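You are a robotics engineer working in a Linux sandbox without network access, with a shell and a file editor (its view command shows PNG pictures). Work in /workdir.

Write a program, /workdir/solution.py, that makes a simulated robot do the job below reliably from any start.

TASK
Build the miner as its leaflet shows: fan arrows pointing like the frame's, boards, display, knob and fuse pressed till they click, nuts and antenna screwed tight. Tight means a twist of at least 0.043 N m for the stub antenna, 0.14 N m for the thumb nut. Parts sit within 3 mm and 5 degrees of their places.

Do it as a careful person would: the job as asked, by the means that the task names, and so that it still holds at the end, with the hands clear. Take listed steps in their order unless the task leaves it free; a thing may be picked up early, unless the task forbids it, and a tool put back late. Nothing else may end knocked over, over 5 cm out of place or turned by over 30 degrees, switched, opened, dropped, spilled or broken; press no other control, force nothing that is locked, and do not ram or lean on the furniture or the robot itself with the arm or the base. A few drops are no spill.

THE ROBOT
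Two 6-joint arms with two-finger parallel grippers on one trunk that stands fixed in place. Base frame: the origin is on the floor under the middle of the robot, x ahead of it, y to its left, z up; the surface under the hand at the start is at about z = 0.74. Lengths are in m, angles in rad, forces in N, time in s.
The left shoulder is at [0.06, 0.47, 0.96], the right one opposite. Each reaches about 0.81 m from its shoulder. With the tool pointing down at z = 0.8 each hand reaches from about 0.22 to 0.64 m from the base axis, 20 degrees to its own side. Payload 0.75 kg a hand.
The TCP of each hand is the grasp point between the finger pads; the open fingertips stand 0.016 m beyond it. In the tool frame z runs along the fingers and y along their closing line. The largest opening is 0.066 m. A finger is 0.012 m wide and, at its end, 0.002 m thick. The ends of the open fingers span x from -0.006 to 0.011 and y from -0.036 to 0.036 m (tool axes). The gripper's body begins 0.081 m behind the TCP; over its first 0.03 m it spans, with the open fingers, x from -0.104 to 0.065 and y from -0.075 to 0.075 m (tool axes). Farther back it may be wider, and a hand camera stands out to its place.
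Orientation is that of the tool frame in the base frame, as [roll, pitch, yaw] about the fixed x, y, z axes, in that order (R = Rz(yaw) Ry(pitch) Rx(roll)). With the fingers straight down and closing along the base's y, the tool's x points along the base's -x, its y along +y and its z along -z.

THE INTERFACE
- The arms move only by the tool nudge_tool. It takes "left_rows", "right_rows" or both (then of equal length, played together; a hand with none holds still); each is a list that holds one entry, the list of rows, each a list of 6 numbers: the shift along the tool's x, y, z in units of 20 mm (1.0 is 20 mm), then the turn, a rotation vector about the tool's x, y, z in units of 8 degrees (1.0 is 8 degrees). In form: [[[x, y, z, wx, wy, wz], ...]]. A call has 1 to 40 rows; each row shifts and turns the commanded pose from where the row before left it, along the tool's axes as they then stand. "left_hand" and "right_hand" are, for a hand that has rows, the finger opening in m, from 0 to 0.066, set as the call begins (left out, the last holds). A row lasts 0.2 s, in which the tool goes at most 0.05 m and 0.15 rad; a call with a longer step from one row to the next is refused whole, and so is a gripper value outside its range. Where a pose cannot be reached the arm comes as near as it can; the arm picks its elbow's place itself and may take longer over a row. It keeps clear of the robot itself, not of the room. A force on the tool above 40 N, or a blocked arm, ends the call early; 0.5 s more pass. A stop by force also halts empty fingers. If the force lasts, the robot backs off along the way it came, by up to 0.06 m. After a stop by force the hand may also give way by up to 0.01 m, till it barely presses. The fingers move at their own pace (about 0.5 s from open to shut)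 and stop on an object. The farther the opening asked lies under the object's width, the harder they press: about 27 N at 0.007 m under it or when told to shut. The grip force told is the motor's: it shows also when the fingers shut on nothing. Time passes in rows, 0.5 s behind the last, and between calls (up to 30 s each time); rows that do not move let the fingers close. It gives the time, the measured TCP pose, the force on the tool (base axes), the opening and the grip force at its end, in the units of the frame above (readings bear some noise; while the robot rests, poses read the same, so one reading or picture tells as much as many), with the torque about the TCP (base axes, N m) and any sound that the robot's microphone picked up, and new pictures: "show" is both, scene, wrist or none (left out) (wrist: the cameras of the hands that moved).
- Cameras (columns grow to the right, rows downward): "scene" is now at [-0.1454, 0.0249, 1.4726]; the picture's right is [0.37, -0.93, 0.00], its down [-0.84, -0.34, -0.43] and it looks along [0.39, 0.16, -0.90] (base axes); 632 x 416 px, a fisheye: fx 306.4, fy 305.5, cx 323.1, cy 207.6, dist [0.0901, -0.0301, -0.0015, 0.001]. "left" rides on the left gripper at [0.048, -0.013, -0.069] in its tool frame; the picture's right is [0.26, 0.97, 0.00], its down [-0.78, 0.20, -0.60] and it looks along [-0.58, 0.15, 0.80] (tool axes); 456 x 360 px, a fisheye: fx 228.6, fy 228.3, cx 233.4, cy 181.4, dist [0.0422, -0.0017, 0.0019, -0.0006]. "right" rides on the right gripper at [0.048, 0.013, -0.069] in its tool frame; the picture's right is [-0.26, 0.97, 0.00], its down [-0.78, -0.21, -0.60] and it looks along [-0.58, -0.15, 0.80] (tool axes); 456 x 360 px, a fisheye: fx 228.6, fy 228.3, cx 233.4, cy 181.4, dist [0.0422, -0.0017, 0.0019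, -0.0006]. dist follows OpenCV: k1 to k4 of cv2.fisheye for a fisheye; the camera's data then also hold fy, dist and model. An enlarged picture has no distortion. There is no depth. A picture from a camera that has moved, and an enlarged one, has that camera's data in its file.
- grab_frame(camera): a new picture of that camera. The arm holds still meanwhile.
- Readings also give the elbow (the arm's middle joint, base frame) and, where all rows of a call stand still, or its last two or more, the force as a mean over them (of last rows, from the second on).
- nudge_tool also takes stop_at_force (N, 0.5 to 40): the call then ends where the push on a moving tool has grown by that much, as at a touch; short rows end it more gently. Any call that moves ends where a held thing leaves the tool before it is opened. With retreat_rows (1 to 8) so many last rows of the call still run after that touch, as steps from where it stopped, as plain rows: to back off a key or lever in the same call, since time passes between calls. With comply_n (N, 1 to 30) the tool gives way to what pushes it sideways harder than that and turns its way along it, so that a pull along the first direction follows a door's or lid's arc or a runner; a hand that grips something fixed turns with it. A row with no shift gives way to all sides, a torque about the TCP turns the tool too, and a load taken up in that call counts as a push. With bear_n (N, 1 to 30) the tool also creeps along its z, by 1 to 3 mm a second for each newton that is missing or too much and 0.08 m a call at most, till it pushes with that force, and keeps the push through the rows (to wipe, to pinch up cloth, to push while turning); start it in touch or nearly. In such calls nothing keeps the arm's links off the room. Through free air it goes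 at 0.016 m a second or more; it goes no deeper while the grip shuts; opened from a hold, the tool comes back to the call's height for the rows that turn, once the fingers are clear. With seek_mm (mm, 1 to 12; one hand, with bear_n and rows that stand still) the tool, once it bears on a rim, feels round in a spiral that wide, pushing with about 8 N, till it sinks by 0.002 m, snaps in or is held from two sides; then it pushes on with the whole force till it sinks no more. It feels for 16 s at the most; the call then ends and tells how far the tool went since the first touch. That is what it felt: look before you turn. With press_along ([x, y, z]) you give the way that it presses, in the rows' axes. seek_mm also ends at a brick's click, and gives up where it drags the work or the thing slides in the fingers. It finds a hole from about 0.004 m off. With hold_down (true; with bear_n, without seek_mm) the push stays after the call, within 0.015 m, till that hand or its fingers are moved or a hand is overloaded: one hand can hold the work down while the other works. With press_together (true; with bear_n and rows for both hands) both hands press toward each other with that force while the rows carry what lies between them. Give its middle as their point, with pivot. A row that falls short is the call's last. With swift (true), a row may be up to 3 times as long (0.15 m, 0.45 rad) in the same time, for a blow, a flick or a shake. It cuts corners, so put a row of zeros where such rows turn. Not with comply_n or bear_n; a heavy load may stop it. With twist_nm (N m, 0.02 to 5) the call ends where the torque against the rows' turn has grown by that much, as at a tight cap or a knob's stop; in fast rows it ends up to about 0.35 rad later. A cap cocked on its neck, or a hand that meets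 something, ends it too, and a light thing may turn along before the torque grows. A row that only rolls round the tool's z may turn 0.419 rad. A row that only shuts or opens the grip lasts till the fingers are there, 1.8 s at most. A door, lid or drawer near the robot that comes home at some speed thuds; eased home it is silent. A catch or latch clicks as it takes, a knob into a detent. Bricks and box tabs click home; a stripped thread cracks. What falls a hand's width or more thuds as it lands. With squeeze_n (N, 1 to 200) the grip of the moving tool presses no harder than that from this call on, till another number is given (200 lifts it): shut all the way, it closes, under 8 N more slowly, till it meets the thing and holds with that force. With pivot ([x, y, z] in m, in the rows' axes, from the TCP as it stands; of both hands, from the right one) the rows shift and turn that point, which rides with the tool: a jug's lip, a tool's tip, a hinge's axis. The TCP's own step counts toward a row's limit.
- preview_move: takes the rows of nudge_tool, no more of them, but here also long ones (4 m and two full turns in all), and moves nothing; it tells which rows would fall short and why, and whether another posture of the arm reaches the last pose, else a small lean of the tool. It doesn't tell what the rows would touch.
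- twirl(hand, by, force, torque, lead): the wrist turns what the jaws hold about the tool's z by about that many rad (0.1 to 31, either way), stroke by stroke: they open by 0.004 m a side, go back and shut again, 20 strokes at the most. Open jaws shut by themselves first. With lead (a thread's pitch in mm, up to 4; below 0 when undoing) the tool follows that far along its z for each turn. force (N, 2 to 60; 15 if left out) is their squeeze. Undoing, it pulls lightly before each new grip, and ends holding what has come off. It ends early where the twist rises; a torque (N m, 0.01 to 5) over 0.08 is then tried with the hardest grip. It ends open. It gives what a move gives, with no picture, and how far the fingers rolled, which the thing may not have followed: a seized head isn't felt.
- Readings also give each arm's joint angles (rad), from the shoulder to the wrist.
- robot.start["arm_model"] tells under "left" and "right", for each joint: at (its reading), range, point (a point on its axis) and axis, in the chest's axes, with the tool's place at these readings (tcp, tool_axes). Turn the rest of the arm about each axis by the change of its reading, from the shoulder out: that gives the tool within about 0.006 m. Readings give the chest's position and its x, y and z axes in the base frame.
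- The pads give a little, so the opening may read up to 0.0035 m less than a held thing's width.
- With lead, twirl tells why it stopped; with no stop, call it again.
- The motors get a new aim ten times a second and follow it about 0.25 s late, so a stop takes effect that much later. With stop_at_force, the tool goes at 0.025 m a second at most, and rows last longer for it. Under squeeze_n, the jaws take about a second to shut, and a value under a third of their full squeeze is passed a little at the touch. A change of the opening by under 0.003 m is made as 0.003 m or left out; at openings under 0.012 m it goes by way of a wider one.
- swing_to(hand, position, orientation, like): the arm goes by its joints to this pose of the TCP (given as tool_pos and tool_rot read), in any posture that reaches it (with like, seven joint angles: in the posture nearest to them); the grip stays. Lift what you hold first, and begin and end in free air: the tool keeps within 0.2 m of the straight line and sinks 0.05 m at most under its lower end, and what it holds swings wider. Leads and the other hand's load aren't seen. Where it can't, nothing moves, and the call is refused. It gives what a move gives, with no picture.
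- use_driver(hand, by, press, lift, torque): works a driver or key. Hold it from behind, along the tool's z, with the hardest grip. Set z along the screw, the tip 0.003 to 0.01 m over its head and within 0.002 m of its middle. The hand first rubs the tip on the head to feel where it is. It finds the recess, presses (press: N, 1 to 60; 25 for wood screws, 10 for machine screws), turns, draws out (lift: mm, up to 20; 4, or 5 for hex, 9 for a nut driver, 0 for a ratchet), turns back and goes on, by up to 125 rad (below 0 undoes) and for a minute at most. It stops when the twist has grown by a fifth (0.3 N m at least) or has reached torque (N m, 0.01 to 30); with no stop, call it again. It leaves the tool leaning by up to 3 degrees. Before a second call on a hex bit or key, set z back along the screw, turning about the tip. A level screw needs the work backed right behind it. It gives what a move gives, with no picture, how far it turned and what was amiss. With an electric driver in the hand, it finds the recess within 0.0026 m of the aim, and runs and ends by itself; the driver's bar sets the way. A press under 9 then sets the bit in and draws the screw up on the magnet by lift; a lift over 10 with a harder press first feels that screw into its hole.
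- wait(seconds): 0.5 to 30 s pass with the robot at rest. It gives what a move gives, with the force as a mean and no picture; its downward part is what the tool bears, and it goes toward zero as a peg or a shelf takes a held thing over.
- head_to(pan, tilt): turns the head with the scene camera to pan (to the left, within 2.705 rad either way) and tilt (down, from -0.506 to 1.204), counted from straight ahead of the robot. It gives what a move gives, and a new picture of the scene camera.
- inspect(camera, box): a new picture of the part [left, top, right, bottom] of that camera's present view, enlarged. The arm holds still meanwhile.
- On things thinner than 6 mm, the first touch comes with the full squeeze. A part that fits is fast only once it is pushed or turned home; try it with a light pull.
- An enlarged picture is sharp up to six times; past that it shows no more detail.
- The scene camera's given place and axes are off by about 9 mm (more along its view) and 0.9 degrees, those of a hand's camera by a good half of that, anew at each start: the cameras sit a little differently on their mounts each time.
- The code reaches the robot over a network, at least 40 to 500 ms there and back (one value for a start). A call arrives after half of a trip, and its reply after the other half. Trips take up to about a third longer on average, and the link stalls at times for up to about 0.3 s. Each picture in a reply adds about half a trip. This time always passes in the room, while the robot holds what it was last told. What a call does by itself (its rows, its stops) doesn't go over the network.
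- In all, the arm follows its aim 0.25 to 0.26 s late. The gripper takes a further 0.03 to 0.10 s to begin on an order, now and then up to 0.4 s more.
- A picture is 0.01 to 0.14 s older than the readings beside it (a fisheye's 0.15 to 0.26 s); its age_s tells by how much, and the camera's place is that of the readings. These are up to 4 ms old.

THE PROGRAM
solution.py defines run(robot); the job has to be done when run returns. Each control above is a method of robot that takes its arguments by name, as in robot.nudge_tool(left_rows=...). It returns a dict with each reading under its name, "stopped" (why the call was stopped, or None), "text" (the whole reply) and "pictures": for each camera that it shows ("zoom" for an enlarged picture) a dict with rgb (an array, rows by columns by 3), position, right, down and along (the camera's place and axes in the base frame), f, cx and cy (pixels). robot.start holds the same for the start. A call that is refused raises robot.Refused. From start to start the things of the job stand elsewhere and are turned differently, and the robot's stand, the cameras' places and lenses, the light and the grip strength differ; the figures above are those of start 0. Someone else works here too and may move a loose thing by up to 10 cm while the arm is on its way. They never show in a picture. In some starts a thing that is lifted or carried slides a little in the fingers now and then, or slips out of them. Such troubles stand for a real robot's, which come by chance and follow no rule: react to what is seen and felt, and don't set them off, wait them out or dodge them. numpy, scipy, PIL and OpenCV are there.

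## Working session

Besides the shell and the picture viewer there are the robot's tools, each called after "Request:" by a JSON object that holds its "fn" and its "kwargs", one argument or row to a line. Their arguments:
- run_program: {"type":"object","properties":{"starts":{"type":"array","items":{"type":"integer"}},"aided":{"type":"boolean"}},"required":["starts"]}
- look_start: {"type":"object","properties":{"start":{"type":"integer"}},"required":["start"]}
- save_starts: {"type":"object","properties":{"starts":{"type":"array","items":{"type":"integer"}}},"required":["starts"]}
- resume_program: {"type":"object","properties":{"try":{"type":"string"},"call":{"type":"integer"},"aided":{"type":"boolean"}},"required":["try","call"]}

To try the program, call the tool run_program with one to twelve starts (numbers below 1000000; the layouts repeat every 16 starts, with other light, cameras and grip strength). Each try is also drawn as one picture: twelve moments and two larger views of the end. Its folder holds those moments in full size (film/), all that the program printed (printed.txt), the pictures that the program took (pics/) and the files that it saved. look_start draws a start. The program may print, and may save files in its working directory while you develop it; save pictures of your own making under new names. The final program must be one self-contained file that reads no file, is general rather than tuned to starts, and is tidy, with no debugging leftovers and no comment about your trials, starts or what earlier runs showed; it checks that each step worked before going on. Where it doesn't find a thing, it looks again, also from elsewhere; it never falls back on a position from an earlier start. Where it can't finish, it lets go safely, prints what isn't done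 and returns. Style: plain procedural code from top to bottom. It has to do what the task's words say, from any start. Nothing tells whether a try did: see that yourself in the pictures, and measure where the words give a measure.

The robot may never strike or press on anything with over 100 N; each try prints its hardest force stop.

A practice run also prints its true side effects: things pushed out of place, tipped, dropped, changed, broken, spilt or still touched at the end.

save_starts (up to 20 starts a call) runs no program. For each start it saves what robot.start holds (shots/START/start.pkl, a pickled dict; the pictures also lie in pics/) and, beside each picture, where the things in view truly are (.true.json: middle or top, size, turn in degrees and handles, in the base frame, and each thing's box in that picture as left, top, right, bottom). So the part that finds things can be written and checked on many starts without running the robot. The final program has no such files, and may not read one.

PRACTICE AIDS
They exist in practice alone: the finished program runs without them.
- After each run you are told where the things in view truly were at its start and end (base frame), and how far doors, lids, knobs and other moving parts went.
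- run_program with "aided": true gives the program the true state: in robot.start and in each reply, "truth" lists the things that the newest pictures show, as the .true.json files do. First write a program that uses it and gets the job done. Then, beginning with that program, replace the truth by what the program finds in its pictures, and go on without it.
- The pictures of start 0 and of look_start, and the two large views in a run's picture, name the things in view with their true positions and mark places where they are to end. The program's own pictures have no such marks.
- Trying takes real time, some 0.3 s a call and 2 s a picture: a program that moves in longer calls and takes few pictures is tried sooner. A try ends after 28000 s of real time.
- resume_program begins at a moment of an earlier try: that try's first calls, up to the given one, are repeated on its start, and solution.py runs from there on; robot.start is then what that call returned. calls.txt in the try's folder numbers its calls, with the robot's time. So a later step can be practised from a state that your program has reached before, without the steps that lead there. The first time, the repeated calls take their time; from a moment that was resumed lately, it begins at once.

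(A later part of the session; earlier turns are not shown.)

```bash
cd /workdir && cat src/52_kinds.py src/72_choose.py
```

```text
# ---------------------------------------------------------------- how each part is held and where it belongs

LEANS = (0, -10, 10, -20, 20, -30, 30, -38, 38, -46, 46)


def grasps(width, x, y, z, closings, leans=LEANS, ahead=0.0, lying=pose(), fine=True):
    """Grasps with the fingertips over (x, y) and their lowest corner at the height z of a part at the pose `lying`.

    Those that are not `fine` serve only to move it on the table."""
    return [(inv(lying) @ at(x, y, z + 5 * abs(np.sin(lean * DEG)), pointing_down(yaw * DEG, lean * DEG))
             @ at(ahead) @ inv(FINGERTIPS), width, fine) for yaw in closings for lean in leans]


def kind(name, m, holds, turns=1, base=None, seats=(), depth=0, pins=((0, 0, 0),), drop=0, rests=(pose(),), falls=(), push=0,
         twist=0, run=0, pitch=0.8, looks=None):
    """A sort of part, which looks the same after each of `turns` even turns and is set down at the poses `rests`.

    It goes to the `seats` on its `base`, where its `pins` enter `depth` millimetres higher up. There it is let go
    `drop` millimetres short, or it needs a push or a twist. `falls` are the poses it may topple into, with their grasps."""
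    holds = holds + [hold for lying, *grasp in falls for hold in grasps(*grasp, lying=lying, fine=False)]
    poses, widths, fine = map(np.array, zip(*holds))
    return Record(name=name, model=m, looks=looks or m, size=norm(m.high - m.low) / MM, dots=dotted(m, 6), grasps=poses, widths=widths, fine=fine, base=base,
                  seats=np.array(seats), turns=at(R=rz(np.arange(turns) * 2 * np.pi / turns)), depth=depth,
                  pins=np.array(pins) * MM, drop=drop, rests=rests, falls=tuple(fall[0] for fall in falls), push=push,
                  twist=twist, run=run, pitch=pitch)


def on_side(y, z, angle=90):
    return at(0, y, z, rx(angle * DEG))


ALONG_X, ALONG_Y = (90, -90), (0, 180)
FUSE_FLAT, DISPLAY_AT_REST = on_side(12.5, 2.5), on_side(0, -2.1, 21.3)
FAN_ROLLS = [at(z=30, R=rx(a * DEG)) @ at(z=-30) for a in (0, 90, -90, 180)]
KINDS = {k.name: k for k in (
    kind("frame", FRAME, grasps(7.6, 0, 0, 9, ALONG_Y, LEANS[:5])),
    kind("fan", FAN, grasps(20, 0, 0, 45, ALONG_X), 1, "frame", [at(a * 66.55, 0, 14) for a in BOTH], 70,
         ((0, -30, 0), (0, 30, 0)), drop=1,
         falls=[(at(-a * 30, 0, 10, ry(a * 90 * DEG)), 60, 0, 0, 5, ALONG_X + ALONG_Y) for a in BOTH]
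         + [(rolled, 20, 0, 0, 45, ALONG_X) for rolled in FAN_ROLLS[1:]]),
    kind("fan guard", GUARD, grasps(2.5, 0, 0, 59, (0,), LEANS[:7]), 2, "frame",
         [at(a * 80.7, 0, 14, rz(90 * DEG)) for a in BOTH], 70, ((-32, 0, 0), (32, 0, 0)), drop=4, rests=(), looks=GRILLE,
         falls=[(on_side(34.5, 1.25), 65, 0, 0, 0.3, ALONG_X)]),
    kind("hash board", BOARD, grasps(1.7, -11, 0, 51, ALONG_Y, LEANS[:5]), 1, "frame", [at(0, y, 10.5) for y in (0, 22, -22)], 36.4,
         ((-51, 0, 7), (51, 0, 7)), rests=(), push=34, looks=FINNED_BOARD,
         falls=[(on_side(35.2, 10.9), 56.4, 17, 0, 5, ALONG_Y), (on_side(-35.2, 1.9, -88), 56.4, 17, 0, 0.5, ALONG_Y)]),
    kind("bus bar", BAR, grasps(12, 0, 0, 1.5, (0,)) + grasps(60, 0, 0, 1.5, (90,), fine=False), 2, "frame",
         [at(a * 30, 0, 74.8, rz(90 * DEG)) for a in BOTH], 7.7, ((-22, 0, 0), (22, 0, 0)),
         falls=[(on_side(4, 6), 8, a * 23, 0, 3, ALONG_Y) for a in BOTH]),
    kind("side panel", PANEL, grasps(3.2, 0, 0, 63, (0,), LEANS[:9]), 2, "frame", [at(0, a * 39.5, 6.2) for a in BOTH], 77.8,
         ((-60, 0, 0), (60, 0, 0)), drop=2, rests=()),
    kind("deck", DECK, grasps(7.6, 0, 30, 14, ALONG_Y), 1, "frame", [at(0, 0, 84)], 8.4, ((-70, -38, 0), (70, 38, 0))),
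    kind("thumb nut", NUT, grasps(19.8, 0, 0, 5.5, (0,), ahead=1.5), 18, "deck", [at(a * 70, a * 38, 2) for a in BOTH], 6.4,
         twist=0.14, run=36),
    kind("control board", CONTROL, grasps(6, -10, 6, 2.6, ALONG_Y, LEANS[:7]) + grasps(16.4, -10, 6, 2.6, ALONG_X, fine=False)
         + grasps(6, -10, 6, 2.6, ALONG_Y, LEANS[7:], fine=False), 1, "deck", [at(-6, -16, 8.4)], 4.1,
         ((-28, 16, 0), (28, -16, 0)), push=30),
    kind("display", DISPLAY, grasps(36, 0, 3, 4.5, ALONG_X) + grasps(20, 0, -2.8, 1.5, ALONG_Y, lying=DISPLAY_AT_REST, fine=False),
         1, "control board", [at(-10, 0, 3.2)], 5.6, ((-6, 6, 0), (6, 6, 0)), rests=(DISPLAY_AT_REST,), push=30,
         falls=[(on_side(0, 12, 180), 20, 0, 0, 1.5, ALONG_Y)]),
    kind("knob", KNOB, grasps(15.8, 0, 0, 3, (0,), ahead=1), 18, "control board", [at(20, 2, 8)], 9.1, push=30),
    kind("antenna", ANTENNA, grasps(12.6, 0, 0, 11, (0,), ahead=1.5), 18, "deck", [at(-64, 24, 5)], 5.3, twist=0.043, run=18,
         falls=[(on_side(20, 6.4), 12.6, 0, 3, 2, ALONG_X)]),
    kind("fuse", FUSE, grasps(5, 0, 0, 10.5, (0,), LEANS[:5]) + grasps(19.1, 0, 0, 10.5, (90,), LEANS[:5])
         + grasps(19.1, 0, -0.5, 0.9, ALONG_X, lying=FUSE_FLAT) + grasps(18.7, 0, 3, 0.7, ALONG_Y, lying=FUSE_FLAT, fine=False),
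         2, "deck", [at(59, -22, 5.5)], 6.5, ((-7, 0, 0), (7, 0, 0)), rests=(FUSE_FLAT,), push=30))}

# ---------------------------------------------------------------- choosing hand, grasp and place

FERRY_COST, NO_PLAN = 5.0, Record(cost=np.inf, action=None)
CELL, CORNER = 2 * MM, np.array([0.0, -0.8])


def strain(arm, T):
    """How awkward it is to hold the tool at the poses T; infinite where the arm cannot."""
    q = posture(arm, T)
    lean, spare = np.arccos(np.clip(-T[..., 2, 2], -1, 1)), leeway(arm, q)
    cost = (lean / (25 * DEG)) ** 2 + (np.maximum(0.95 - q[..., 2], 0) / 0.33) ** 2 + (np.maximum(0.2 - spare, 0) / 0.15) ** 2
    return np.where(spare > 0.02, cost, np.inf)


def least_opening(width):
    return np.clip(width + 7, 13, 66)


def hold_costs(arm, k, places, above, scene=None, usable=True):
    """The cost of each grasp (columns) of a part at each place (rows) and `above` it, with its room in the scene."""
    cost = np.full((len(places), len(k.grasps)), np.inf)
    for g in np.flatnonzero(usable & ((places[:, 2, :3] @ k.grasps[:, :3, 2].T).min(0) < -0.4)):
        T = places @ k.grasps[g]
        cost[:, g] = strain(arm, np.array([T, raised(T, above)])).max(0)
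    for width in np.unique(k.widths) if scene is not None else ():
        i, g = np.nonzero(np.isfinite(cost) & (k.widths == width))
        if len(i):
            room = hand_room(arm, places[i] @ k.grasps[g], least_opening(width), scene)
            cost[i, g] += np.where(room > 0.1 * MM, (np.maximum(3 * MM - room, 0) / (3 * MM)) ** 2, np.inf)
    return cost + 2.0 * ~k.fine


def clearance(thing):
    """How high over its grasp the hand has to be for the fingertips to pass over a thing."""
    return (thing.model.high[2] - (thing.kind.grasps[0] @ FINGERTIPS)[2, 3]) / MM + 20


SKEWS = np.array([0, 18, -18, 36, -36]) * DEG


def starts(thing):
    """The turns in which a thing can be taken. A small one may also be taken askew, as it swings round between the fingers."""
    k = thing.kind
    if thing.rack or len(k.turns) > 2 or norm(k.model.high - k.model.low) > 0.1:
        return k.turns
    pivots = (thing.T @ k.turns @ k.grasps[0] @ FINGERTIPS)[:, :3, 3]
    return np.concatenate([inv(thing.T) @ pose(pivots, rz(a)) @ pose(-pivots) @ thing.T @ k.turns for a in SKEWS])


def failures(arm, k):
    """How often each grasp has failed. They count against it, so that a new try goes differently."""
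    return np.array([arm.failed[k.name, g] for g in range(len(k.grasps))])


def holder_of(job, thing):
    """The holder in which a fuse stands, if any. It may be wedged there, and comes out best when taken by its ends, from the side."""
    upright = thing.name == "fuse" and tilt(thing.T) < 10 * DEG
    return next((t for t in loose(job, "holder") if upright and distances(thing.T[:3, 3], [(t.model, t.T)]) < 3 * MM), None)


def pick_costs(job, arm, thing, scene=None):
    """The cost of each grasp (columns) of a thing in each of its starts (rows)."""
    k = thing.kind
    if thing.state == "held":
        return np.where((np.arange(len(k.grasps)) == arm.grasp) & (arm.held is thing), 0, np.inf)[None]
    scene = obstacles(job, [thing]) if scene is None else scene
    costs = hold_costs(arm, k, thing.T @ starts(thing), clearance(thing), scene)
    skews = np.abs(SKEWS[np.arange(len(costs)) // len(k.turns), None])
    costs += np.where((skews > 0) & (k.widths > 12), np.inf, skews / (5 * DEG))
    if holder_of(job, thing):
        costs += 20 * ((k.widths < 12) | (k.grasps[:, 2, 2] < -0.8) | ~k.fine)
    return costs + 2 * failures(arm, k)


def cramp(arm, k, T):
    """The cost of fitting a part with the arm nearly stretched out, or with the hand too near the stand to push."""
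    corners = hand_model(arm.side, 20).corners[-32:]
    room = distances(carried(raised(T, -k.push), corners), [(STAND, pose())]).min(-1)
    return (np.maximum(12 * MM - room, 0) / (10 * MM)) ** 2 + (np.maximum(0.8 - posture(arm, T)[:, 2], 0) / 0.1) ** 2


def seat_costs(arm, k, seats, scene=None):
    """The cost of each grasp (last axis) in each turn of a part on each of the seats."""
    places = raised(seats[:, None] @ k.turns, k.drop)
    usable = k.fine & ((k.twist == 0) | (k.grasps[:, 2, 2] < -0.999))
    cost = hold_costs(arm, k, places.reshape(-1, 4, 4), k.depth + 14, scene, usable).reshape(len(seats), len(k.turns), -1)
    seat, turn, g = np.nonzero(np.isfinite(cost))
    cost[seat, turn, g] += cramp(arm, k, places[seat, turn] @ k.grasps[g])
    if k.twist and len(k.turns) > 2:
        cost += np.abs(STROKE - arm.side * posture(arm, places[:, :, None] @ k.grasps)[..., 5]) / 2
    return cost


def free_seats(job, k):
    taken = [t.place for t in fitted(job, k.name)]
    return [n for n in range(len(k.seats)) if n not in taken]


def on_its_thread(thing):
    return bool(thing.rack and thing.kind.twist)


def seats_for(job, thing):
    """The seats that a thing may go to."""
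    k = thing.kind
    nearest = norm((fitted(job, k.base)[0].T @ k.seats - thing.T)[:, :3, 3]).argmin()
    return [nearest] if on_its_thread(thing) else free_seats(job, k)


def seat_options(job, arm, thing):
    k = thing.kind
    seats = fitted(job, k.base)[0].T @ k.seats[seats_for(job, thing)]
    return seat_costs(arm, k, seats, obstacles(job, [thing])) + failures(arm, k)


def easiest_pick(job, thing):
    costs = np.array([pick_costs(job, arm, thing) for arm in job.arms])
    arm, start, g = np.unravel_index(costs.argmin(), costs.shape)
    if np.isinf(costs.min()):
        raise Trouble("no hand can take the %s" % thing.name)
    return Record(thing=thing, arm=job.arms[arm], grasp=g, start=starts(thing)[start])


def direct_plan(job, thing):
    """The easiest way to take a thing to a seat in one go. Each try that has failed in the present hold counts against that."""
    plans = []
    for arm in job.arms:
        picks, seats = pick_costs(job, arm, thing), seat_options(job, arm, thing)
        picks += 3 * arm.tries ** 2 * (arm.held is thing)
        g = (picks.min(0) + 1.5 * seats.min((0, 1))).argmin()
        place, turned = np.unravel_index(seats[..., g].argmin(), seats.shape[:2])
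        plans.append(Record(thing=thing, arm=arm, grasp=g, cost=picks[:, g].min() + 1.5 * seats[..., g].min(),
                            start=starts(thing)[picks[:, g].argmin()], action=screw_on if on_its_thread(thing) else fit_part,
                            place=seats_for(job, thing)[place], turned=thing.kind.turns[turned]))
    return cheapest(plans)


def table_map(scene):
    """How far each cell of the table is from the things of a scene."""
    free = np.ones((500, 800), np.uint8)
    for m, T in scene:
        cells = np.round((apply(T, m.outline)[:, :2] - CORNER) / CELL).astype(np.int32)
        cv2.fillConvexPoly(free, cv2.convexHull(cells[:, ::-1].copy()), 0)
    return cv2.distanceTransform(free, cv2.DIST_L2, 5) * CELL


def footprint_room(table, m, places):
    sides = [np.linspace(a, b, int((b - a) / (12 * MM)) + 2) for a, b in zip(m.low, m.high)]
    points = np.array(np.meshgrid(sides[0], sides[1], sides[2][[0, -1]])).reshape(3, -1).T
    cells = np.round((carried(places, points)[..., :2] - CORNER) / CELL).astype(int)
    return table[tuple(np.moveaxis(np.clip(cells, 0, np.array(table.shape) - 1), -1, 0))].min(-1)


def table_spots(xs, ys, turns):
    x, y, yaw = (a.ravel() for a in np.meshgrid(xs, ys, np.arange(turns) * 2 * np.pi / turns))
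    return pose(np.c_[x, y, np.full(len(x), TABLE)], rz(yaw))


@lru_cache(None)
def off_table(side, name, level):
    """Which grasps of a part keep the hand off the table. `level` is that row of the part's pose which gives heights."""
    hands = (hand_dots(side, round(least_opening(width))) for width in KINDS[name].widths)
    return np.array([(apply(G, dots) @ level[:3] + level[3] - extra).min() > TABLE + 0.1 * MM
                     for G, (dots, extra) in zip(KINDS[name].grasps, hands)])


def spot_costs(arm, thing, spots, scene=None, usable=True):
    """The cost of each grasp (columns) of a thing on each spot (rows) of the table, which is taken as bare without a scene."""
    usable = usable & off_table(arm.side, thing.name, tuple(spots[0, 2].round(5)))
    return hold_costs(arm, thing.kind, spots, clearance(thing), scene, usable)


def crowding(room):
    return (np.maximum(55 * MM - room, 0) / (25 * MM)) ** 2


def ferry_plan(job, thing, spots, later, reserved=()):
    """The easiest way to set a thing down on one of the spots; later(spots, scene) is what each will cost afterwards."""
    scene = obstacles(job, [thing]) + list(reserved)
    room, on_deck = footprint_room(table_map(scene), thing.model, spots), spots[:, 2, 3] > DECK_TOP - 5 * MM
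    awkward = np.where(on_deck, 7, crowding(room)) + 2 * norm(spots[:, :2, 3] - thing.T[:2, 3])
    spots, awkward = spots[on_deck | (room > 14 * MM)], awkward[on_deck | (room > 14 * MM)]
    picks = [(arm, pick_costs(job, arm, thing)) for arm in job.arms]
    picks = [(arm, costs) for arm, costs in picks if np.isfinite(costs).any() and len(spots)]
    options, extra = [], later(spots, None) + awkward if picks else 0
    for arm, costs in picks:
        both = costs.min(0) + spot_costs(arm, thing, spots, None, np.isfinite(costs.min(0)))
        options += [(least, n, arm, costs) for n, least in enumerate(both.min(1) + extra)]
    best = NO_PLAN
    for count, (least, n, arm, costs) in enumerate(sorted(options, key=lambda o: o[0])):
        if least >= best.cost - 0.3 or count > (3000 if best is NO_PLAN else 150):
            break
        cost = costs.min(0) + spot_costs(arm, thing, spots[n:n + 1], scene, np.isfinite(costs.min(0)))[0] + awkward[n]
        cost += later(spots[n:n + 1], scene) if cost.min() < best.cost else 0
        if cost.min() < best.cost:
            g = cost.argmin()
            best = Record(thing=thing, arm=arm, grasp=g, start=starts(thing)[costs[:, g].argmin()], cost=cost[g],
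                          action=set_down, spot=spots[n])
    return best


def resting_spots(rest):
    return table_spots(np.arange(0.25, 0.58, 0.025), np.arange(-0.45, 0.46, 0.03), 12) @ rest


def staging_spots(job, k):
    """Where a part may wait for a new grasp: on the table, or, if it is small, on one of two bare places of the deck."""
    small = (k.model.high - k.model.low)[:2].max() < 21 * MM
    on_deck = [deck.T @ at(x, y, 2, rz(np.arange(24) * 15 * DEG)) @ k.rests[0]
               for deck in fitted(job, "deck") if small for x, y in ((-58, -6), (50, 8))]
    return np.concatenate([resting_spots(k.rests[0]), *on_deck])


def some_turns(k):
    return k.turns[::max(len(k.turns) // 6, 1)]


def onward_costs(job, thing, seats):
    """Tells what it costs to take a thing from a spot onward, given the cost of each grasp there for each arm."""
    return lambda spots, scene: np.min([(spot_costs(arm, thing, spots @ turned, scene, np.isfinite(seat)) + 1.5 * seat).min(1)
                                        for arm, seat in zip(job.arms, seats) for turned in some_turns(thing.kind)], axis=0)


def aside_plan(job, thing, reserved=()):
    """The easiest way to put a thing where it is handy and in nobody's way, if need be lying as it fell."""
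    plan = NO_PLAN
    for rest in thing.kind.rests + thing.kind.falls:
        if plan is NO_PLAN:
            plan = ferry_plan(job, thing, resting_spots(rest), onward_costs(job, thing, (0, 0)), reserved)
    return plan


def passing_room(mover, hold, width, still, its_hold, its_width):
    """The room that a hand has, on its way to or from a hold on a part, beside the other hand that holds the part."""
    body = [(hand_model(still.side, round(its_width)), its_hold)]
    ways = ((width, 0), (least_opening(width + 5), 0), (least_opening(width + 5), 12), (least_opening(width + 5), 28))
    return min((distances(apply(hold @ at(z=-back), dots), body) - extra).min()
               for dots, extra, back in [(*hand_dots(mover.side, round(opening)), back) for opening, back in ways])


def meeting_costs(arm, T, back):
    """The cost of each tool pose in mid air, to which the hand has to come from its own side and from `back` behind it."""
    cost, facing = np.full(len(T), np.inf), (arm.side * T[:, 1, 2] < -0.1) & (T[:, 2, 2] < 0.2)
    cost[facing] = np.maximum(strain(arm, T[facing]), strain(arm, T[facing] @ at(z=-back)))
    return cost


def handover_plan(job, thing, giver):
    """The easiest way for a hand to pass a thing to the other one, so that this holds it as its seat needs."""
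    k, taker, scene = thing.kind, other(job, giver), obstacles(job, [thing])
    picks, seats = pick_costs(job, giver, thing), seat_options(job, taker, thing).min((0, 1))
    places = np.array(np.meshgrid((0.36, 0.46), (-0.12, 0, 0.12), (0.92, 1.0, 1.08))).reshape(3, -1).T
    meetings = pose(np.repeat(places, 1500, axis=0), Rotation.random(1500 * len(places), random_state=0).as_matrix())
    risk = 10 * (meetings[:, 2, 3] - 0.92) + crowding(footprint_room(table_map(scene), KNOB, meetings)) / 2
    meetings = meetings @ pose(-k.model.middle)
    gives = [(g, meeting_costs(giver, meetings @ k.grasps[g], 40) + picks[:, g].min() + risk)
             for g in np.flatnonzero(np.isfinite(picks.min(0)))]
    takes = [(h, turned, meeting_costs(taker, meetings @ turned @ k.grasps[h], clearance(thing) + 30) + 1.5 * seats[h])
             for h in np.flatnonzero(np.isfinite(seats)) for turned in some_turns(k) if gives]
    best = NO_PLAN
    for (g, give), (h, turned, take) in sorted(product(gives, takes), key=lambda pair: (pair[0][-1] + pair[1][-1]).min()):
        if (give + take).min() >= best.cost:
            break
        holds = (giver, k.grasps[g], k.widths[g]), (taker, turned @ k.grasps[h], k.widths[h])
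        room = min(passing_room(*holds[0], *holds[1]), passing_room(*holds[1], *holds[0]))
        order = np.argsort(give + take)[:30 * (room > 1.5 * MM)]
        cost = (give + take)[order] + (max(12 * MM - room, 0) / (3 * MM)) ** 2
        if len(order) and cost[0] < best.cost:
            cost[np.any([hand_room(arm, meetings[order] @ hold, 66, scene) < 25 * MM for arm, hold, _ in holds], axis=0)] = np.inf
            if cost.min() < best.cost:
                best = Record(thing=thing, arm=giver, grasp=g, start=starts(thing)[picks[:, g].argmin()], cost=cost.min(),
                              action=hand_over, meeting=meetings[order[cost.argmin()]], turned=turned, next_grasp=h)
                best.room = room  #D
    return best


def shove_plan(job, thing):
    """The easiest way to push a thing over the table, with shut fingers, to where there is more room round it."""
    scene, dots, best = obstacles(job, [thing]), apply(thing.T, thing.kind.dots), NO_PLAN
    table, later = table_map(scene), onward_costs(job, thing, (0, 0))
    yaw, lean = (a.ravel() for a in np.meshgrid(np.arange(0, 360, 15) * DEG, np.array(LEANS) * DEG))
    for way in rz(np.arange(0, 360, 15) * DEG)[:, :, 0]:
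        steps = np.arange(0, 71, 10)[:, None] * MM * way
        room = footprint_room(table, thing.model, shifted(thing.T, steps))
        if room.min() < min(room[0] - 2 * MM, 10 * MM):
            continue
        behind = dots.mean(0) + (((dots - dots.mean(0)) @ way).min() - 10 * MM) * way
        T = raised(pose((*behind[:2], TABLE), pointing_down(yaw, lean)), 1 + 5 * np.abs(np.sin(lean))) @ inv(FINGERTIPS)
        outcome = min(later(shifted(thing.T, steps[-2:-1]), scene)[0], 12) + 3 * crowding(room[-2])
        for arm in job.arms:
            cost = outcome + np.max([strain(arm, at_once) for at_once in (raised(T, 40), T, shifted(T, steps[-1]))], axis=0)
            for i in np.argsort(cost)[:np.sum(cost < best.cost)]:
                down = hand_room(arm, raised(T[i], np.array([2, 12, 25, 40])), 0, obstacles(job)).min()
                if down > 2 * MM and hand_room(arm, raised(shifted(T[i], steps), 2), 0, scene).min() > 2 * MM:
                    best = Record(thing=thing, arm=arm, cost=cost[i], action=shove, behind=T[i], shift=steps[-1])
                    break
    return best


def cheapest(plans):
    return min(plans, key=lambda plan: plan.cost, default=NO_PLAN)


def best_plan(job, things):
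    """The easiest next move toward fitting one of these things: straight to a seat, to a handier spot, or to the other hand."""
    plan = cheapest(direct_plan(job, thing) for thing in things)
    for thing in [t for t in things if t.kind.rests and plan.cost > FERRY_COST]:
        seats = [seat_options(job, arm, thing).min((0, 1)) + FERRY_COST / 1.5 for arm in job.arms]
        plan = cheapest([plan, ferry_plan(job, thing, staging_spots(job, thing.kind), onward_costs(job, thing, seats))])
    if np.isinf(plan.cost):
        plan = cheapest(handover_plan(job, thing, arm) for thing in things if thing.kind.falls for arm in job.arms)
    return plan


def seats_on_frame(k):
    return k.seats if k.base == "frame" else seats_on_frame(KINDS[k.base])[0] @ k.seats


def work_costs(job, places):
    """How hard the whole job would be with the frame at each of these places."""
    total = np.zeros(len(places))
    for k in list(KINDS.values())[1:]:
        seats = (places[:, None] @ seats_on_frame(k)).reshape(-1, 4, 4)
        plain = Record(**{**vars(k), "turns": k.turns[:2]})
        costs = 1.5 * np.stack([seat_costs(arm, plain, seats).min(1).reshape(len(places), len(k.seats), -1) for arm in job.arms], 2)
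        picks = [np.array([pick_costs(job, arm, t, []).min(0) for arm in job.arms]) for t in job.things if t.kind is k]
        picks += [np.array([[FERRY_COST], [0.0]])] * (len(k.seats) - len(picks))
        each = [(costs + (np.minimum(p, p.min() + FERRY_COST + 1) if k.rests else p)).min((2, 3)) for p in picks]
        total += np.min([sum(np.minimum(e[:, n], 100) for e, n in zip(each, order))
                         for order in permutations(range(len(k.seats)))], axis=0)
    return total


MINER = model([box(BLACK, -85, 85, -48, 48, 0, 100), box(BLACK, -38, 34, -36, 34, 100, 115), box(BLACK, -71, -57, 17, 31, 100, 146)])


def can_take(job, thing, scene, ways=1):
    return sum(np.isfinite(pick_costs(job, arm, thing, scene)).sum() for arm in job.arms) >= ways


def work_place(job, frame):
    """Where the frame is best built on, and the loose parts that have to be moved first. Its own place is the first in line."""
    parts = [t for t in job.things if t is not frame and t.kind and t.kind.rests]
    fixed = obstacles(job, parts + [frame])
    places = table_spots(np.arange(0.26, 0.47, 0.02), np.arange(-0.08, 0.17, 0.02), 24)
    places = np.r_[frame.T[None], places[footprint_room(table_map(fixed), FRAME, places) > 20 * MM]]
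    room = footprint_room(table_map(fixed), FRAME, places)
    near = np.array([footprint_room(table_map([(t.model, t.T)]), FRAME, places) < 30 * MM for t in parts]).reshape(-1, len(places))
    near[:, 0] = False
    picks = [pick_costs(job, arm, frame).min(0) for arm in job.arms]
    least = work_costs(job, places) + (np.maximum(45 * MM - room, 0) / (15 * MM)) ** 2 + 4 * near.sum(0)
    least[1:] += 3 + np.min([(p + spot_costs(arm, frame, places[1:])).min(1) for arm, p in zip(job.arms, picks)], axis=0)
    best, handy = NO_PLAN, [can_take(job, t, fixed) for t in parts]
    for n in np.argsort(least)[:60]:
        if least[n] >= best.cost:
            break
        if n and np.isinf([p + spot_costs(arm, frame, places[n:n + 1], fixed) for arm, p in zip(job.arms, picks)]).all():
            continue
        first = [t for t, flags, free in zip(parts, near, handy)
                 if flags[n] or (free and not can_take(job, t, fixed + [(MINER, places[n])], 2))]
        stuck = [t for t in first if not can_take(job, t, fixed + [(FRAME, frame.T)])]
        cost = least[n] + 4 * (len(first) - near[:, n].sum()) + 50 * len(stuck)
        if cost < best.cost:
            best = Record(cost=cost, T=places[n], new=n > 0, first=first)
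    log('work place', best.T[:2, 3], heading(best.T) / DEG, best.cost, 'stay', least[0], [t.name for t in best.first])  #D
    return best
```

```bash
cd /workdir && sed -n 1,300p src/75_handle.py
```

```text
# ---------------------------------------------------------------- picking up and setting down

def look_at(job, arm, thing):
    """Where a loose thing is, by the camera of the hand that is over it."""
    k = thing.kind
    height, level = (1.5, 0.7) if thing.rack or on_table(k, thing.T) is not thing.T else (3.5, 6)
    shot, T = shoot(job, arm.eye, apply(thing.T, thing.model.outline), 9), thing.T
    for slack in (12, 4) if shot else ():
        item = sought(thing.model, T, spread((slack / 2, slack / 2, height), (level, level, slack / 2)), slack)
        locate(job, arm, [shot], [item], known_things(job, [thing]))
        T = item.T
        if slack < 5 and item.score > 0.33 + 0.1 * min(norm(item.step[:3]) / MM, 1):
            turned = T @ at(R=rz(np.pi))
            return turned if k.name == "fan" and fits_better(shot, k.model, T, turned, hands(job)) else T
    forget(job, thing)
    shot = shoot(job, arm.eye, thing.T[:3, 3], 120)
    if shot:
        add_missing(job, sort_colours(shot))
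    raise Trouble("the %s is not where it was" % k.name)


def widest_opening(job, arm, T, width, most=20):
    """How wide the fingers are best opened about a thing at the tool pose T."""
    scene = obstacles(job)
    openings = [min(o, 66) for o in np.linspace(width + most, least_opening(width), 5)]
    rooms = [distances(carried(T, hand_dots(arm.side, round(o))[0]), scene).min() for o in openings]
    return next(o for o, room in zip(openings, rooms) if room > min(4 * MM, max(rooms) - 0.3 * MM))


def way_out(T):
    """The direction nearest to straight up in which the fingers slide off a thing."""
    return unit(UP - T[2, 1] * T[:3, 1])


def descend(job, arm, T, way, opening):
    """Brings the open fingers round a thing to the tool pose T, after lining them up `way` millimetres before it."""
    tips = FINGERTIPS[:3, 3] + np.array([[-10, 0, 0], [10, 0, 0]]) * MM
    line(job, arm, shifted(T, (way + 10 * unit(way)) * MM), opening=opening)
    arm.bias = np.zeros(6)
    arrive(job, arm, shifted(T, way * MM), tips, 1.2)
    free = arm.force[2]
    for k in range(3):
        glide(job, arm, posture(arm, moved(T, arm.bias)))
        aside, over = lack(arm, T, tips)
        log('    descend', k, round(over, 1), round(aside, 1), round(arm.force[2] - free))  #D
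        if arm.force[2] > free + 10 and over < 2:
            return ease_off(job, arm, arm.q)
        if k == 2 or (aside < 1.6 and -1.2 < over < 0.9):
            return
        arm.bias = np.clip(arm.bias + 0.8 * gap(tool(arm), T), -MOST_BIAS, MOST_BIAS)
        nudge(job, arm, way)


def sidle(job, arm, T):
    """Brings the widest opening round a flat thing that only just fits: one finger pushes it along as the other comes down."""
    def stage_at(aside, roll):
        return raised(T @ FINGERTIPS @ at(y=33 + aside, R=rx(roll * DEG)) @ at(y=-33) @ inv(FINGERTIPS), -0.6)

    descend(job, arm, stage_at(4, 6), 12 * UP, 66)
    for aside, roll in ((-3, 6), (-5, 3), (-7, 0)):
        line(job, arm, moved(stage_at(aside, roll), arm.bias), pace=1)


def shut_on(job, arm, k, g, T, way):
    """Shuts the fingers on a part that they should hold by grasp number g at the tool pose T, or backs away empty."""
    actual, opening = gap(pose(), inv(T) @ tool(arm)), arm.opening
    set_fingers(job, arm, 0)
    log('  gripped', k.name, round(arm.opening, 1), 'of', k.widths[g], arm.squeeze, mmdeg(actual))  #D
    if not max(k.widths[g] - 4.5, 0.35) < arm.opening < k.widths[g] + 1.5:
        let_go(job, arm, opening, way)
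        raise Trouble("the fingers missed the %s" % k.name)
    arm.width, arm.grasp, arm.tries = k.widths[g], g, 0
    arm.grip = inv(k.grasps[g] @ moved(pose(), actual * (1, 0, 1, 0, 1, 0)))


def take_hold(job, plan):
    """Brings a hand to a loose thing and shuts the fingers on it."""
    arm, thing, k = plan.arm, plan.thing, plan.thing.kind
    grasp, width, height, before = k.grasps[plan.grasp], k.widths[plan.grasp], clearance(thing), thing.T
    T = thing.T @ plan.start @ grasp
    over = posture(arm, shifted(T, height * MM * way_out(T)))
    make_way(job, arm, [over, posture(arm, T)])
    travel(job, arm, over, calm=True, opening=widest_opening(job, arm, true_tool(arm, over), width, 45))
    seen = look_at(job, arm, thing)
    shift = gap(before, seen)
    if thing.rack:
        move_group([thing.rack] + racked(job, thing.rack), shifted(thing.rack.T, shift[:3]))
    thing.T = on_table(k, seen)
    if len(k.turns) > 2:
        seen = pose(seen[:3, 3], exp_rot(np.cross(before[:3, 2], thing.T[:3, 2])) @ before[:3, :3])
    elif thing.rack:
        seen = pose(seen[:3, 3], rz(heading(seen)))
    elif not k.fine[plan.grasp]:
        seen = pose(seen[:3, 3], thing.T[:3, :3])
    T = seen @ plan.start @ grasp
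    if norm(shift[3:]) > 45 * DEG or np.isinf(strain(arm, T)):
        raise Trouble("the %s lies otherwise than it seemed to" % k.name)
    skew = norm(np.cross(grasp[:3, 1], (plan.start @ grasp)[:3, 1])) * (len(k.turns) <= 2)
    if width > 63:
        sidle(job, arm, T)
    else:
        descend(job, arm, T, (height - 15) * way_out(T), widest_opening(job, arm, shifted(T, (thing.T - seen)[:3, 3]), width + 24 * skew))
    shut_on(job, arm, k, plan.grasp, T, height * way_out(T))


def comes_along(job, arm, holder):
    """Lifts the hand a little and looks whether the holder rises with it. If so, it is set down again."""
    start, scores = true_tool(arm, arm.goal), []
    line(job, arm, raised(start, 20), pace=6, calm=True)
    shots = [shoot(job, eye, apply(holder.T, holder.model.outline), 30) for eye in (job.head, arm.eye)]
    for height in (0, 20):
        item = sought(holder.model, raised(holder.T, height), spread((4, 4, 1.5), (2, 2, 4)), 14)
        locate(job, arm, [s for s in shots if s], [item])
        scores.append(item.score * (abs(item.step[2]) < 6 * MM))
    log('  holder stays/rises', scores)  #D
    if scores[1] > scores[0]:
        line(job, arm, raised(start, -1), pace=3)
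    return scores[1] > scores[0]


def pick(job, plan):
    arm, thing, holder = plan.arm, plan.thing, holder_of(job, plan.thing)
    arm.failed[thing.name, plan.grasp] += 1
    take_hold(job, plan)
    if holder and comes_along(job, arm, holder):
        let_go(job, arm, arm.width + 16, clearance(thing))
        raise Trouble("the %s is stuck in its holder" % thing.name)
    arm.failed[thing.name, plan.grasp] -= 1
    arm.held, thing.state, thing.rack = thing, "held", None
    lift_clear(job, arm, 38)


def lift_clear(job, arm, least):
    """Raises a hand straight up, by `least` millimetres or as much more as it takes to be free."""
    heights = np.arange(least, 125, 12)
    postures = posture(arm, raised(true_tool(arm, arm.goal), heights))
    room = np.where(leeway(arm, postures) > -0.05, np.minimum(arm_room(job, arm, postures), 9 * MM), -np.inf)
    if heights[room.argmax()]:
        line(job, arm, raised(true_tool(arm, arm.goal), heights[room.argmax()]), pace=6)


def draw_rack(job, plan, shift):
    """Slides a rack over the table by one of the parts that stand in it."""
    arm, rack = plan.arm, plan.thing.rack
    take_hold(job, plan)
    start = tool(arm)
    line(job, arm, shifted(true_tool(arm, arm.goal), shift), pace=2.5)
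    move_group([rack] + racked(job, rack), shifted(rack.T, (tool(arm) - start)[:3, 3]))
    let_go(job, arm, least_opening(arm.width), clearance(plan.thing))


def let_go(job, arm, opening, way):
    """Opens the fingers and takes them away: by the shift `way`, or by so many millimetres upward."""
    arm.held = None
    set_fingers(job, arm, opening, rows=3)
    line(job, arm, shifted(tool(arm), MM * (way if np.ndim(way) else way * way_out(tool(arm)))), pace=6)


def in_hand(arm, looseness=1):
    doubt = spread((2 * looseness, 1, 2 * looseness), (1, 3 * looseness, 1), tool(arm)[:3, :3])
    return sought(arm.held.model, tool(arm) @ arm.grip, doubt, 6 * looseness)


def set_down(job, plan):
    arm, thing, spot = plan.arm, plan.thing, plan.spot
    over = posture(arm, raised(spot, 28) @ inv(arm.grip))
    make_way(job, arm, [over, posture(arm, spot @ inv(arm.grip))])
    travel(job, arm, over, pace=1.0, calm=True)
    part = in_hand(arm)
    shots = [shoot(job, eye, apply(part.T, thing.model.outline)) for eye in (arm.eye, job.head)]
    locate(job, arm, [s for s in shots if s], [part])
    if part.score > 0.4:
        arm.grip = inv(tool(arm)) @ part.T
    T = spot @ inv(arm.grip)
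    sunk = max(0, (true_tool(arm, arm.goal) - tool(arm))[2, 3] / MM)
    line(job, arm, raised(T, 6 + sunk), raised(T, sunk - 4), pace=4)
    line(job, arm, raised(T, -3), pace=2)
    thing.T, thing.state = pose((*(tool(arm) @ arm.grip)[:2, 3], spot[2, 3]), spot[:3, :3]), "loose"
    let_go(job, arm, widest_opening(job, arm, T, arm.width, 14), clearance(thing))


def hand_over(job, plan):
    """Passes a part from the hand that holds it to the other one, in mid air."""
    giver, taker, thing, k = plan.arm, other(job, plan.arm), plan.thing, plan.thing.kind
    hold, height = plan.turned @ k.grasps[plan.next_grasp], clearance(thing)
    opening, offer = least_opening(k.widths[plan.next_grasp] + 5), posture(giver, plan.meeting @ inv(giver.grip))
    make_way(job, giver, [offer])
    travel(job, giver, offer, pace=1.0, calm=True)
    if not passes(job, taker, posture(taker, plan.meeting @ hold @ at(z=-height - 30)), calm=True, opening=opening + 20):
        raise Trouble("there is no free way for the %s arm" % taker.name)
    stage(job, 'meet')  #D
    for looseness, back in ((3, height), (1, None)):
        part = in_hand(giver, looseness)
        part.cov += spread(1.5, 0.5)
        shots = [shoot(job, eye, apply(part.T, k.model.outline), 14) for eye in (giver.eye, job.head, taker.eye)]
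        locate(job, taker, [s for s in shots if s], [part])
        if part.score < 0.35:
            raise Trouble("the %s is not seen in the hand" % k.name)
        giver.grip, T = inv(tool(giver)) @ part.T, part.T @ hold
        if back:
            line(job, taker, T @ at(z=-back), calm=True)
    descend(job, taker, T, (15 - height) * T[:3, 2], opening)
    shut_on(job, taker, k, plan.next_grasp, T, -height * T[:3, 2])
    taker.held = thing
    let_go(job, giver, least_opening(giver.width + 5), -40 * tool(giver)[:3, 2])
    passes(job, giver, PARKED)


def shove(job, plan):
    """Pushes a thing over the table. It has to be found again afterwards."""
    arm, over = plan.arm, posture(plan.arm, raised(plan.behind, 40))
    make_way(job, arm, [over, posture(arm, shifted(plan.behind, plan.shift))])
    travel(job, arm, over, opening=0)
    descend(job, arm, plan.behind, 15 * UP, 0)
    forget(job, plan.thing)
    line(job, arm, moved(shifted(plan.behind, plan.shift), arm.bias), pace=3)
    line(job, arm, shifted(plan.behind, 0.9 * plan.shift + 40 * MM * UP), pace=6)


# ---------------------------------------------------------------- fitting a part

def measure(job, work, part, slack):
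    """Looks at a part and at its seat with all three cameras. Gives the part's pose on the seat."""
    k, base = work.thing.kind, work.base
    mouth = raised(work.local @ work.seat, min(k.depth, max(0, (part.T - work.local @ work.seat)[2, 3] / MM)))
    points = np.vstack([apply(part.T, k.model.outline), apply(mouth, k.model.outline[::2])])
    shots = [shoot(job, eye, points, 26) for eye in (other(job, work.arm).eye, job.head, work.arm.eye)]
    others = [t for t in miner(job) if t is not work.thing]
    whole = model([s for t in others if t is base or t.kind.base == base.name for s in placed(t.model, inv(base.T) @ t.T)])
    around = [(t.model, t.T) for t in others if t is not base and t.kind.base != base.name]
    target = sought(whole, base.T, spread((slack / 3, slack / 3, 1), (0.3, 0.3, slack / 6)), slack)
    for _ in range(2):
        locate(job, work.arm, [s for s in shots if s], [part, target], around)
        if max(norm(item.step[:3]) / MM + norm(item.step[3:]) / DEG for item in (part, target)) < 2.5:
            break
        part.slack = target.slack = 3
    job.doubt = 4 if target.score > 0.36 else 10
    if target.score <= 0.36:
        raise Trouble("the %s is not where it was" % base.name)
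    move_group(miner(job), target.T @ inv(base.on_frame))
    work.local = target.T
    return inv(work.local @ work.seat) @ part.T


def measure_held(job, work):
    """Finds how the part sits in the hand, where it may have slid, and gives its pose on the seat."""
    arm, k = work.arm, work.thing.kind
    for looseness in (1, 3):
        part = in_hand(arm, looseness)
        placed_at = measure(job, work, part, job.doubt)
        if part.score > 0.5:
            break
    if part.score < 0.33:
        raise Trouble("the %s is not seen in the hand" % k.name)
    log('  grip change', mmdeg(gap(pose(), inv(tool(arm) @ arm.grip) @ part.T)), 'on seat', mmdeg(gap(pose(), placed_at)))  #D
    if len(k.turns) > 2:
        upright = (tool(arm) @ arm.grip)[:3, :3]
        turned = log_rot(upright.T @ part.T[:3, :3])
        part.T = pose(part.T[:3, 3], upright @ exp_rot(turned * (1, 1, 0) * (norm(turned[:2]) > (6 if k.twist else 3) * DEG)))
    arm.grip = inv(tool(arm)) @ part.T
    return placed_at


def over_seat(work, mm):
    """The tool pose that holds the part so high over its seat."""
    return raised(work.local @ work.seat, mm) @ inv(work.arm.grip)


def pin_errors(k, placed_at):
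    """How far the worst pin is beside its place, and how high the highest is over it, in millimetres."""
    error = (apply(placed_at, k.pins) - k.pins) / MM
    return norm(error[:, :2]).max(), error[:, 2].max()


def has_entered(k, placed_at):
    aside, height = pin_errors(k, placed_at)
    log('  poked', aside, height - k.depth)  #D
    return aside < min(1.8, 0.2 + 0.8 * (k.depth - height)) and height < k.depth - 0.8


def dip_in(job, work, offset):
    """Lines the held part up over its seat and dips it in gently. Tells whether it is seen to have entered."""
    arm, k = work.arm, work.thing.kind
    gripping = k.push and k.depth < 20
    dip = 1.5 if gripping else 4.5 if k.depth > 20 else 3
    T = shifted(over_seat(work, k.depth + 2.5), offset)
    arrive(job, arm, T, apply(arm.grip, k.pins), 0.5)
    nudge(job, arm, ((T - tool(arm))[2, 3] / MM - 2.5 - dip) * UP)
    if gripping:
        bear(job, arm, arm.q, -9 * UP, rest=2)
    log('  poke', offset / MM, pin_errors(k, inv(work.local @ work.seat) @ tool(arm) @ arm.grip), arm.force)  #D
    return has_entered(k, measure_held(job, work))


def goes_home(job, work):
    """Takes a part that has entered down to its seat, unless it is screwed there. Tells whether it got there."""
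    k = work.thing.kind
    if k.twist:
        return True
    rest = lower(job, work, k.drop)
```

```bash
cd /workdir && sed -n 300,560p src/75_handle.py
```

```text
    rest = lower(job, work, k.drop)
    return rest < 9 and press(job, work) if k.push else rest < 2.4


def insert(job, work):
    """Puts the held part in, feeling round for the place if it does not go in where it is seen to belong.

    If it enters but keeps stopping short, it is left there to be taken in another grasp."""
    arm, thing, k = work.arm, work.thing, work.thing.kind
    arm.bias, balks = np.zeros(6), 0
    for attempt, radius in enumerate((0, 0, 0, 0, 0.8, 0.8, 0.8, 1.2, 1.2, 1.5, 1.5)):
        entered = dip_in(job, work, radius * MM * rz(2.4 * attempt)[0])
        if entered and goes_home(job, work):
            return
        balks += entered
        if entered and balks > 1 and has_entered(k, measure_held(job, work)):
            thing.T, thing.state, thing.rack = work.base.T @ inv(work.local) @ tool(arm) @ arm.grip, "loose", miner(job)[0]
            let_go(job, arm, least_opening(arm.width), max(clearance(thing), 40))
            break
        line(job, arm, raised(true_tool(arm, arm.goal), (over_seat(work, k.depth + 7) - tool(arm))[2, 3] / MM), pace=5, calm=entered)
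        if entered:
            measure_held(job, work)
    arm.failed[k.name, arm.grasp] += 3
    raise Trouble("the %s does not go in" % k.name)


def lower(job, work, height):
    """Slides the held part down in its guides. Gives how much it lacks of being `height` over its seat."""
    arm = work.arm
    while True:
        left = (tool(arm) - over_seat(work, height))[2, 3] / MM
        step = min(left, 22)
        if left < 0.6:
            return left
        glide(job, arm, posture(arm, moved(over_seat(work, height + left - step - 0.5), arm.bias)))
        rest = (tool(arm) - over_seat(work, height))[2, 3] / MM
        log('  lower', round(left, 1), '->', round(rest, 1), mmdeg(gap(over_seat(work, height), tool(arm))), arm.force)  #D
        if step == left or rest > left - step + 5:
            return rest


def press(job, work):
    """Pushes down, harder and harder, till it clicks. Tells whether it has."""
    arm, start = work.arm, tool(work.arm)

    def sunk():
        return posture(arm, raised(start, (tool(arm) - start)[2, 3] / MM))

    for force in np.arange(10, work.thing.kind.push + 1, 6):
        bear(job, arm, sunk(), -force * UP, rest=2)
        log('  press', force, mmdeg(gap(start, tool(arm))), arm.force, job.clicks > work.clicks)  #D
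        if not arm.sure or job.clicks > work.clicks:
            break
    ease_off(job, arm, sunk())
    return job.clicks > work.clicks


def rolled(arm, q, angle):
    """The posture q with the wrist at `angle`, counted in the direction that tightens a thread."""
    return np.r_[q[:5], -arm.side * angle]


def hold_down(job, arm, work, busy):
    """Sets a hand's shut fingers on the deck, away from the seat, so that the miner cannot slide or turn.

    Tells whether there was room for that."""
    spots = [(x, y, 2) for x in (-76, -50, 0, 50, 76) for y in (-36, -12, 12)] + [(x, 30, 27.9) for x in (-26, 26)]
    spots = apply(work.local, np.array(spots) * MM)
    n, yaw, lean = (a.ravel() for a in np.meshgrid(range(len(spots)), np.arange(0, 360, 20) * DEG, np.arange(-45, 46, 15) * DEG))
    T = pose(spots[n] + 5 * MM * np.abs(np.sin(lean))[:, None] * UP, pointing_down(yaw, lean)) @ inv(FINGERTIPS)
    cost = np.maximum(strain(arm, T), strain(arm, raised(T, 30))) + (0.15 / norm(spots[n] - (work.local @ work.seat)[:3, 3])) ** 2
    away = norm((T @ at(z=-120))[:, :2, 3] - (work.local @ work.seat)[:2, 3])
    order = [i for i in np.argsort(cost) if np.isfinite(cost[i]) and away[i] > 0.15]
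    for first in range(0, len(order), 40):
        batch = T[order[first:first + 40]]
        room = arm_room(job, arm, posture(arm, raised(batch, 10)), 0, busy)
        for press_at in batch[room > 7 * MM][:2]:
            log('  hold down', (inv(work.local) @ press_at @ FINGERTIPS)[:3, 3] / MM, press_at[:3, 2], room.max() / MM, first)  #D
            set_fingers(job, arm, 0, rows=2)
            over = posture(arm, raised(press_at, 30))
            if passes(job, arm, over) or (passes(job, arm, PARKED) and passes(job, arm, over)):
                glide(job, arm, posture(arm, raised(press_at, 6)))
                glide(job, arm, posture(arm, raised(press_at, -2)))
                bear(job, arm, arm.q, -12 * UP)
                return True
    log('  NO HELPER')  #D
    passes(job, arm, PARKED)
    return False


def on_thread(work, place):
    """The pose of the part that is being screwed down, on the upright axis through `place`."""
    k = work.thing.kind
    return raised(pose((*place[:2, 3], (work.local @ work.seat)[2, 3])), max(k.run - work.thread.turned, 0) * k.pitch / (2 * np.pi))


def round_thread(work, place, angle):
    """The tool pose that holds that part with the wrist at `angle`."""
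    yaw = heading(true_tool(work.arm, rolled(work.arm, work.arm.q, angle)))
    return on_thread(work, place) @ at(R=rz(yaw)) @ work.thing.kind.grasps[0]


def grip_on_thread(job, work, place, angle):
    """Lowers the open fingers round a part that is on its thread near `place`, and shuts them. Gives its pose."""
    arm, k = work.arm, work.thing.kind
    for attempt in range(3):
        part = sought(k.model, on_thread(work, place), spread((3, 3, 0.7 + attempt), 0.3), 8 + 4 * attempt)
        shots = [shoot(job, eye, apply(part.T, k.model.outline), 14) for eye in (arm.eye, job.head)[:attempt + 1]]
        locate(job, arm, [s for s in shots if s], [part])
        if part.score > 0.35:
            break
    else:
        raise Trouble("the %s is not seen on its thread" % k.name)
    height = (part.T - work.local @ work.seat)[2, 3] / MM
    if height > 2:
        work.thread.turned = min(work.thread.turned, k.run - (height - 2) * 2 * np.pi / k.pitch)
    log('    nut off home', (part.T - work.local @ work.seat)[:3, 3] / MM)  #D
    arrive(job, arm, round_thread(work, part.T, angle), FINGERTIPS[None, :3, 3], 1.3)
    set_fingers(job, arm, 0, rows=3)
    arm.width, arm.grip = k.widths[0], inv(k.grasps[0])
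    if arm.opening < arm.width - 3:
        raise Trouble("the fingers missed the %s" % k.name)
    return part.T


def grip_again(job, work, angle):
    """Lets go of that part, turns the wrist back to `angle` over it, and takes it again. Gives its pose."""
    arm, place = work.arm, tool(work.arm) @ work.arm.grip
    set_fingers(job, arm, arm.width + 18, rows=2)
    nudge(job, arm, 13 * UP)
    glide(job, arm, posture(arm, moved(raised(round_thread(work, place, angle), 13), arm.bias)))
    return grip_on_thread(job, work, place, angle)


def turn_on(job, work, place, step):
    """Turns the gripped part on by an angle, about the upright through `place`. Gives the twist that the wrist then feels."""
    arm = work.arm
    work.thread.turned += step
    glide(job, arm, posture(arm, moved(raised(round_thread(work, place, step - arm.side * arm.goal[5]), -1), arm.bias)))
    log('    turned', round(work.thread.turned, 1), arm.twist, arm.opening, arm.force)  #D
    return arm.twist


def runs_free(work):
    return work.thread.turned < work.thing.kind.run - 2.4


def spin_down(job, work, place):
    """Turns the part as far as the wrist goes or the thread surely runs free, and notes the twist of that."""
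    step = min(STROKE + work.arm.side * work.arm.goal[5], work.thing.kind.run - 2 - work.thread.turned)
    pieces = int(step / 2) + 1
    work.thread.idle += [turn_on(job, work, place, step / pieces) for _ in range(pieces)]


def tighten(job, work, place):
    """Turns the part on in a few short steps. Tells whether it has resisted, till the pads slipped round it or nearly so."""
    arm, twists = work.arm, []
    while len(twists) < 6 and arm.sure and arm.opening > arm.width - 2.4:
        twists.append(turn_on(job, work, place, 0.45))
        rise = np.interp(work.thread.turned - work.thing.kind.run, (6, 16), (0.07, 0.02))
        if len(twists) > 2 and np.mean(twists[-3:]) > np.clip(np.median(work.thread.idle), 0.04, 0.08) + rise:
            return True
    return False


def screw(job, work):
    """Turns the part in the fingers down its thread till it has resisted the hardest grip twice running."""
    arm, thing, helper, firm = work.arm, work.thing, other(job, work.arm), 0
    sweep = [rolled(arm, arm.q, angle) for angle in np.linspace(-STROKE, STROKE, 9)]
    make_way(job, arm, sweep)
    arm.held, thing.T, thing.state, thing.rack = None, work.base.T @ work.seat, "loose", miner(job)[0]
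    if not work.thread.turned:
        spin_down(job, work, work.local @ work.seat)
    holding = hold_down(job, helper, work, sweep)
    stage(job, 'held', work)  #D
    for _ in range(30):
        if holding and not helper.sure:
            glide(job, helper, helper.goal)
            bear(job, helper, helper.q, -12 * UP)
        if runs_free(work):
            grip_again(job, work, -STROKE)
            spin_down(job, work, work.local @ work.seat)
        else:
            firm = firm + 1 if tighten(job, work, grip_again(job, work, -1.4)) else 0
        if firm == 2:
            break
    set_fingers(job, arm, arm.width + 16, rows=2)
    nudge(job, helper, 30 * UP)
    if firm < 2:
        raise Stuck("the %s does not get tight" % thing.name)


def leave_fitted(job, work):
    """Lets go of a part on its seat and looks whether it stays there."""
    arm, thing, k = work.arm, work.thing, work.thing.kind
    thing.T, thing.on_frame = work.base.T @ work.seat, work.base.on_frame @ work.seat
    thing.state, thing.place, thing.rack = "fitted", work.place, miner(job)[0]
    let_go(job, arm, widest_opening(job, arm, thing.T @ inv(arm.grip), arm.width, 12), max(clearance(thing), 40))
    top = k.pins * (1, 1, 0) + k.model.high * UP
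    for slack in (7, 3):
        part = sought(k.model, work.local @ work.seat, spread(slack / 3, 2), slack)
        placed_at = measure(job, work, part, 10 if k.twist else 4)
        log('  FITTED' if slack > 3 else '  again', k.name, mmdeg(gap(pose(), placed_at)), round(part.score, 2))  #D
        off = norm(apply(placed_at, top) - top).max() / MM
        if k.push or k.twist or (part.score > 0.45 and off < 3 + thing.refits):
            return
        if slack > 3:
            first = part
    if first.score > 0.45:
        thing.T, thing.state, thing.refits = first.T, "loose", thing.refits + 1
        raise Trouble("the %s does not sit right" % k.name)


def new_work(job, plan):
    thing, k = plan.thing, plan.thing.kind
    base = fitted(job, k.base)[0]
    return Record(arm=plan.arm, thing=thing, base=base, local=base.T, place=plan.place, seat=k.seats[plan.place] @ plan.turned,
                  clicks=job.clicks, thread=job.threads.setdefault((k.name, plan.place), Record(turned=0.0, idle=[0.05])))


def hover(job, work, height, **options):
    """Brings the hand over a seat, and the other hand's camera to where it sees that."""
    arm, k = work.arm, work.thing.kind
    busy = [posture(arm, over_seat(work, mm)) for mm in (height - 2, 0, height / 2, height + 26)]
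    make_way(job, arm, busy)
    travel(job, arm, posture(arm, over_seat(work, height + 16)), pace=1.0, rest=0, **options)
    line(job, arm, over_seat(work, height), pace=5, calm=True)
    watch(job, other(job, arm), apply(raised(work.local @ work.seat, k.depth + 5), k.pins), busy)
    stage(job, 'hover', work)  #D


def fit_part(job, plan):
    work = new_work(job, plan)
    plan.arm.tries += 1
    hover(job, work, plan.thing.kind.depth + 14)
    measure_held(job, work)
    insert(job, work)
    if plan.thing.kind.twist:
        work.thread.turned = 0.0
        screw(job, work)
    leave_fitted(job, work)


def screw_on(job, plan):
    """Goes on with a part that has been left on its thread."""
    work, arm, k = new_work(job, plan), plan.arm, plan.thing.kind
    arm.grip, arm.bias = inv(k.grasps[0]), np.zeros(6)
    hover(job, work, clearance(plan.thing), opening=k.widths[0] + 24)
    part = sought(k.model, on_thread(work, work.local @ work.seat), spread(4, 2), 10)
    if norm(measure(job, work, part, 10)[:2, 3]) > 3 * MM or part.score < 0.35:
        lose(job, plan.thing)
        raise Trouble("the %s is not on its thread" % k.name)
    angle = -arm.side * arm.goal[5]
    line(job, arm, raised(round_thread(work, part.T, angle), 13), pace=5, calm=True)
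    grip_on_thread(job, work, part.T, angle)
    screw(job, work)
    leave_fitted(job, work)
```

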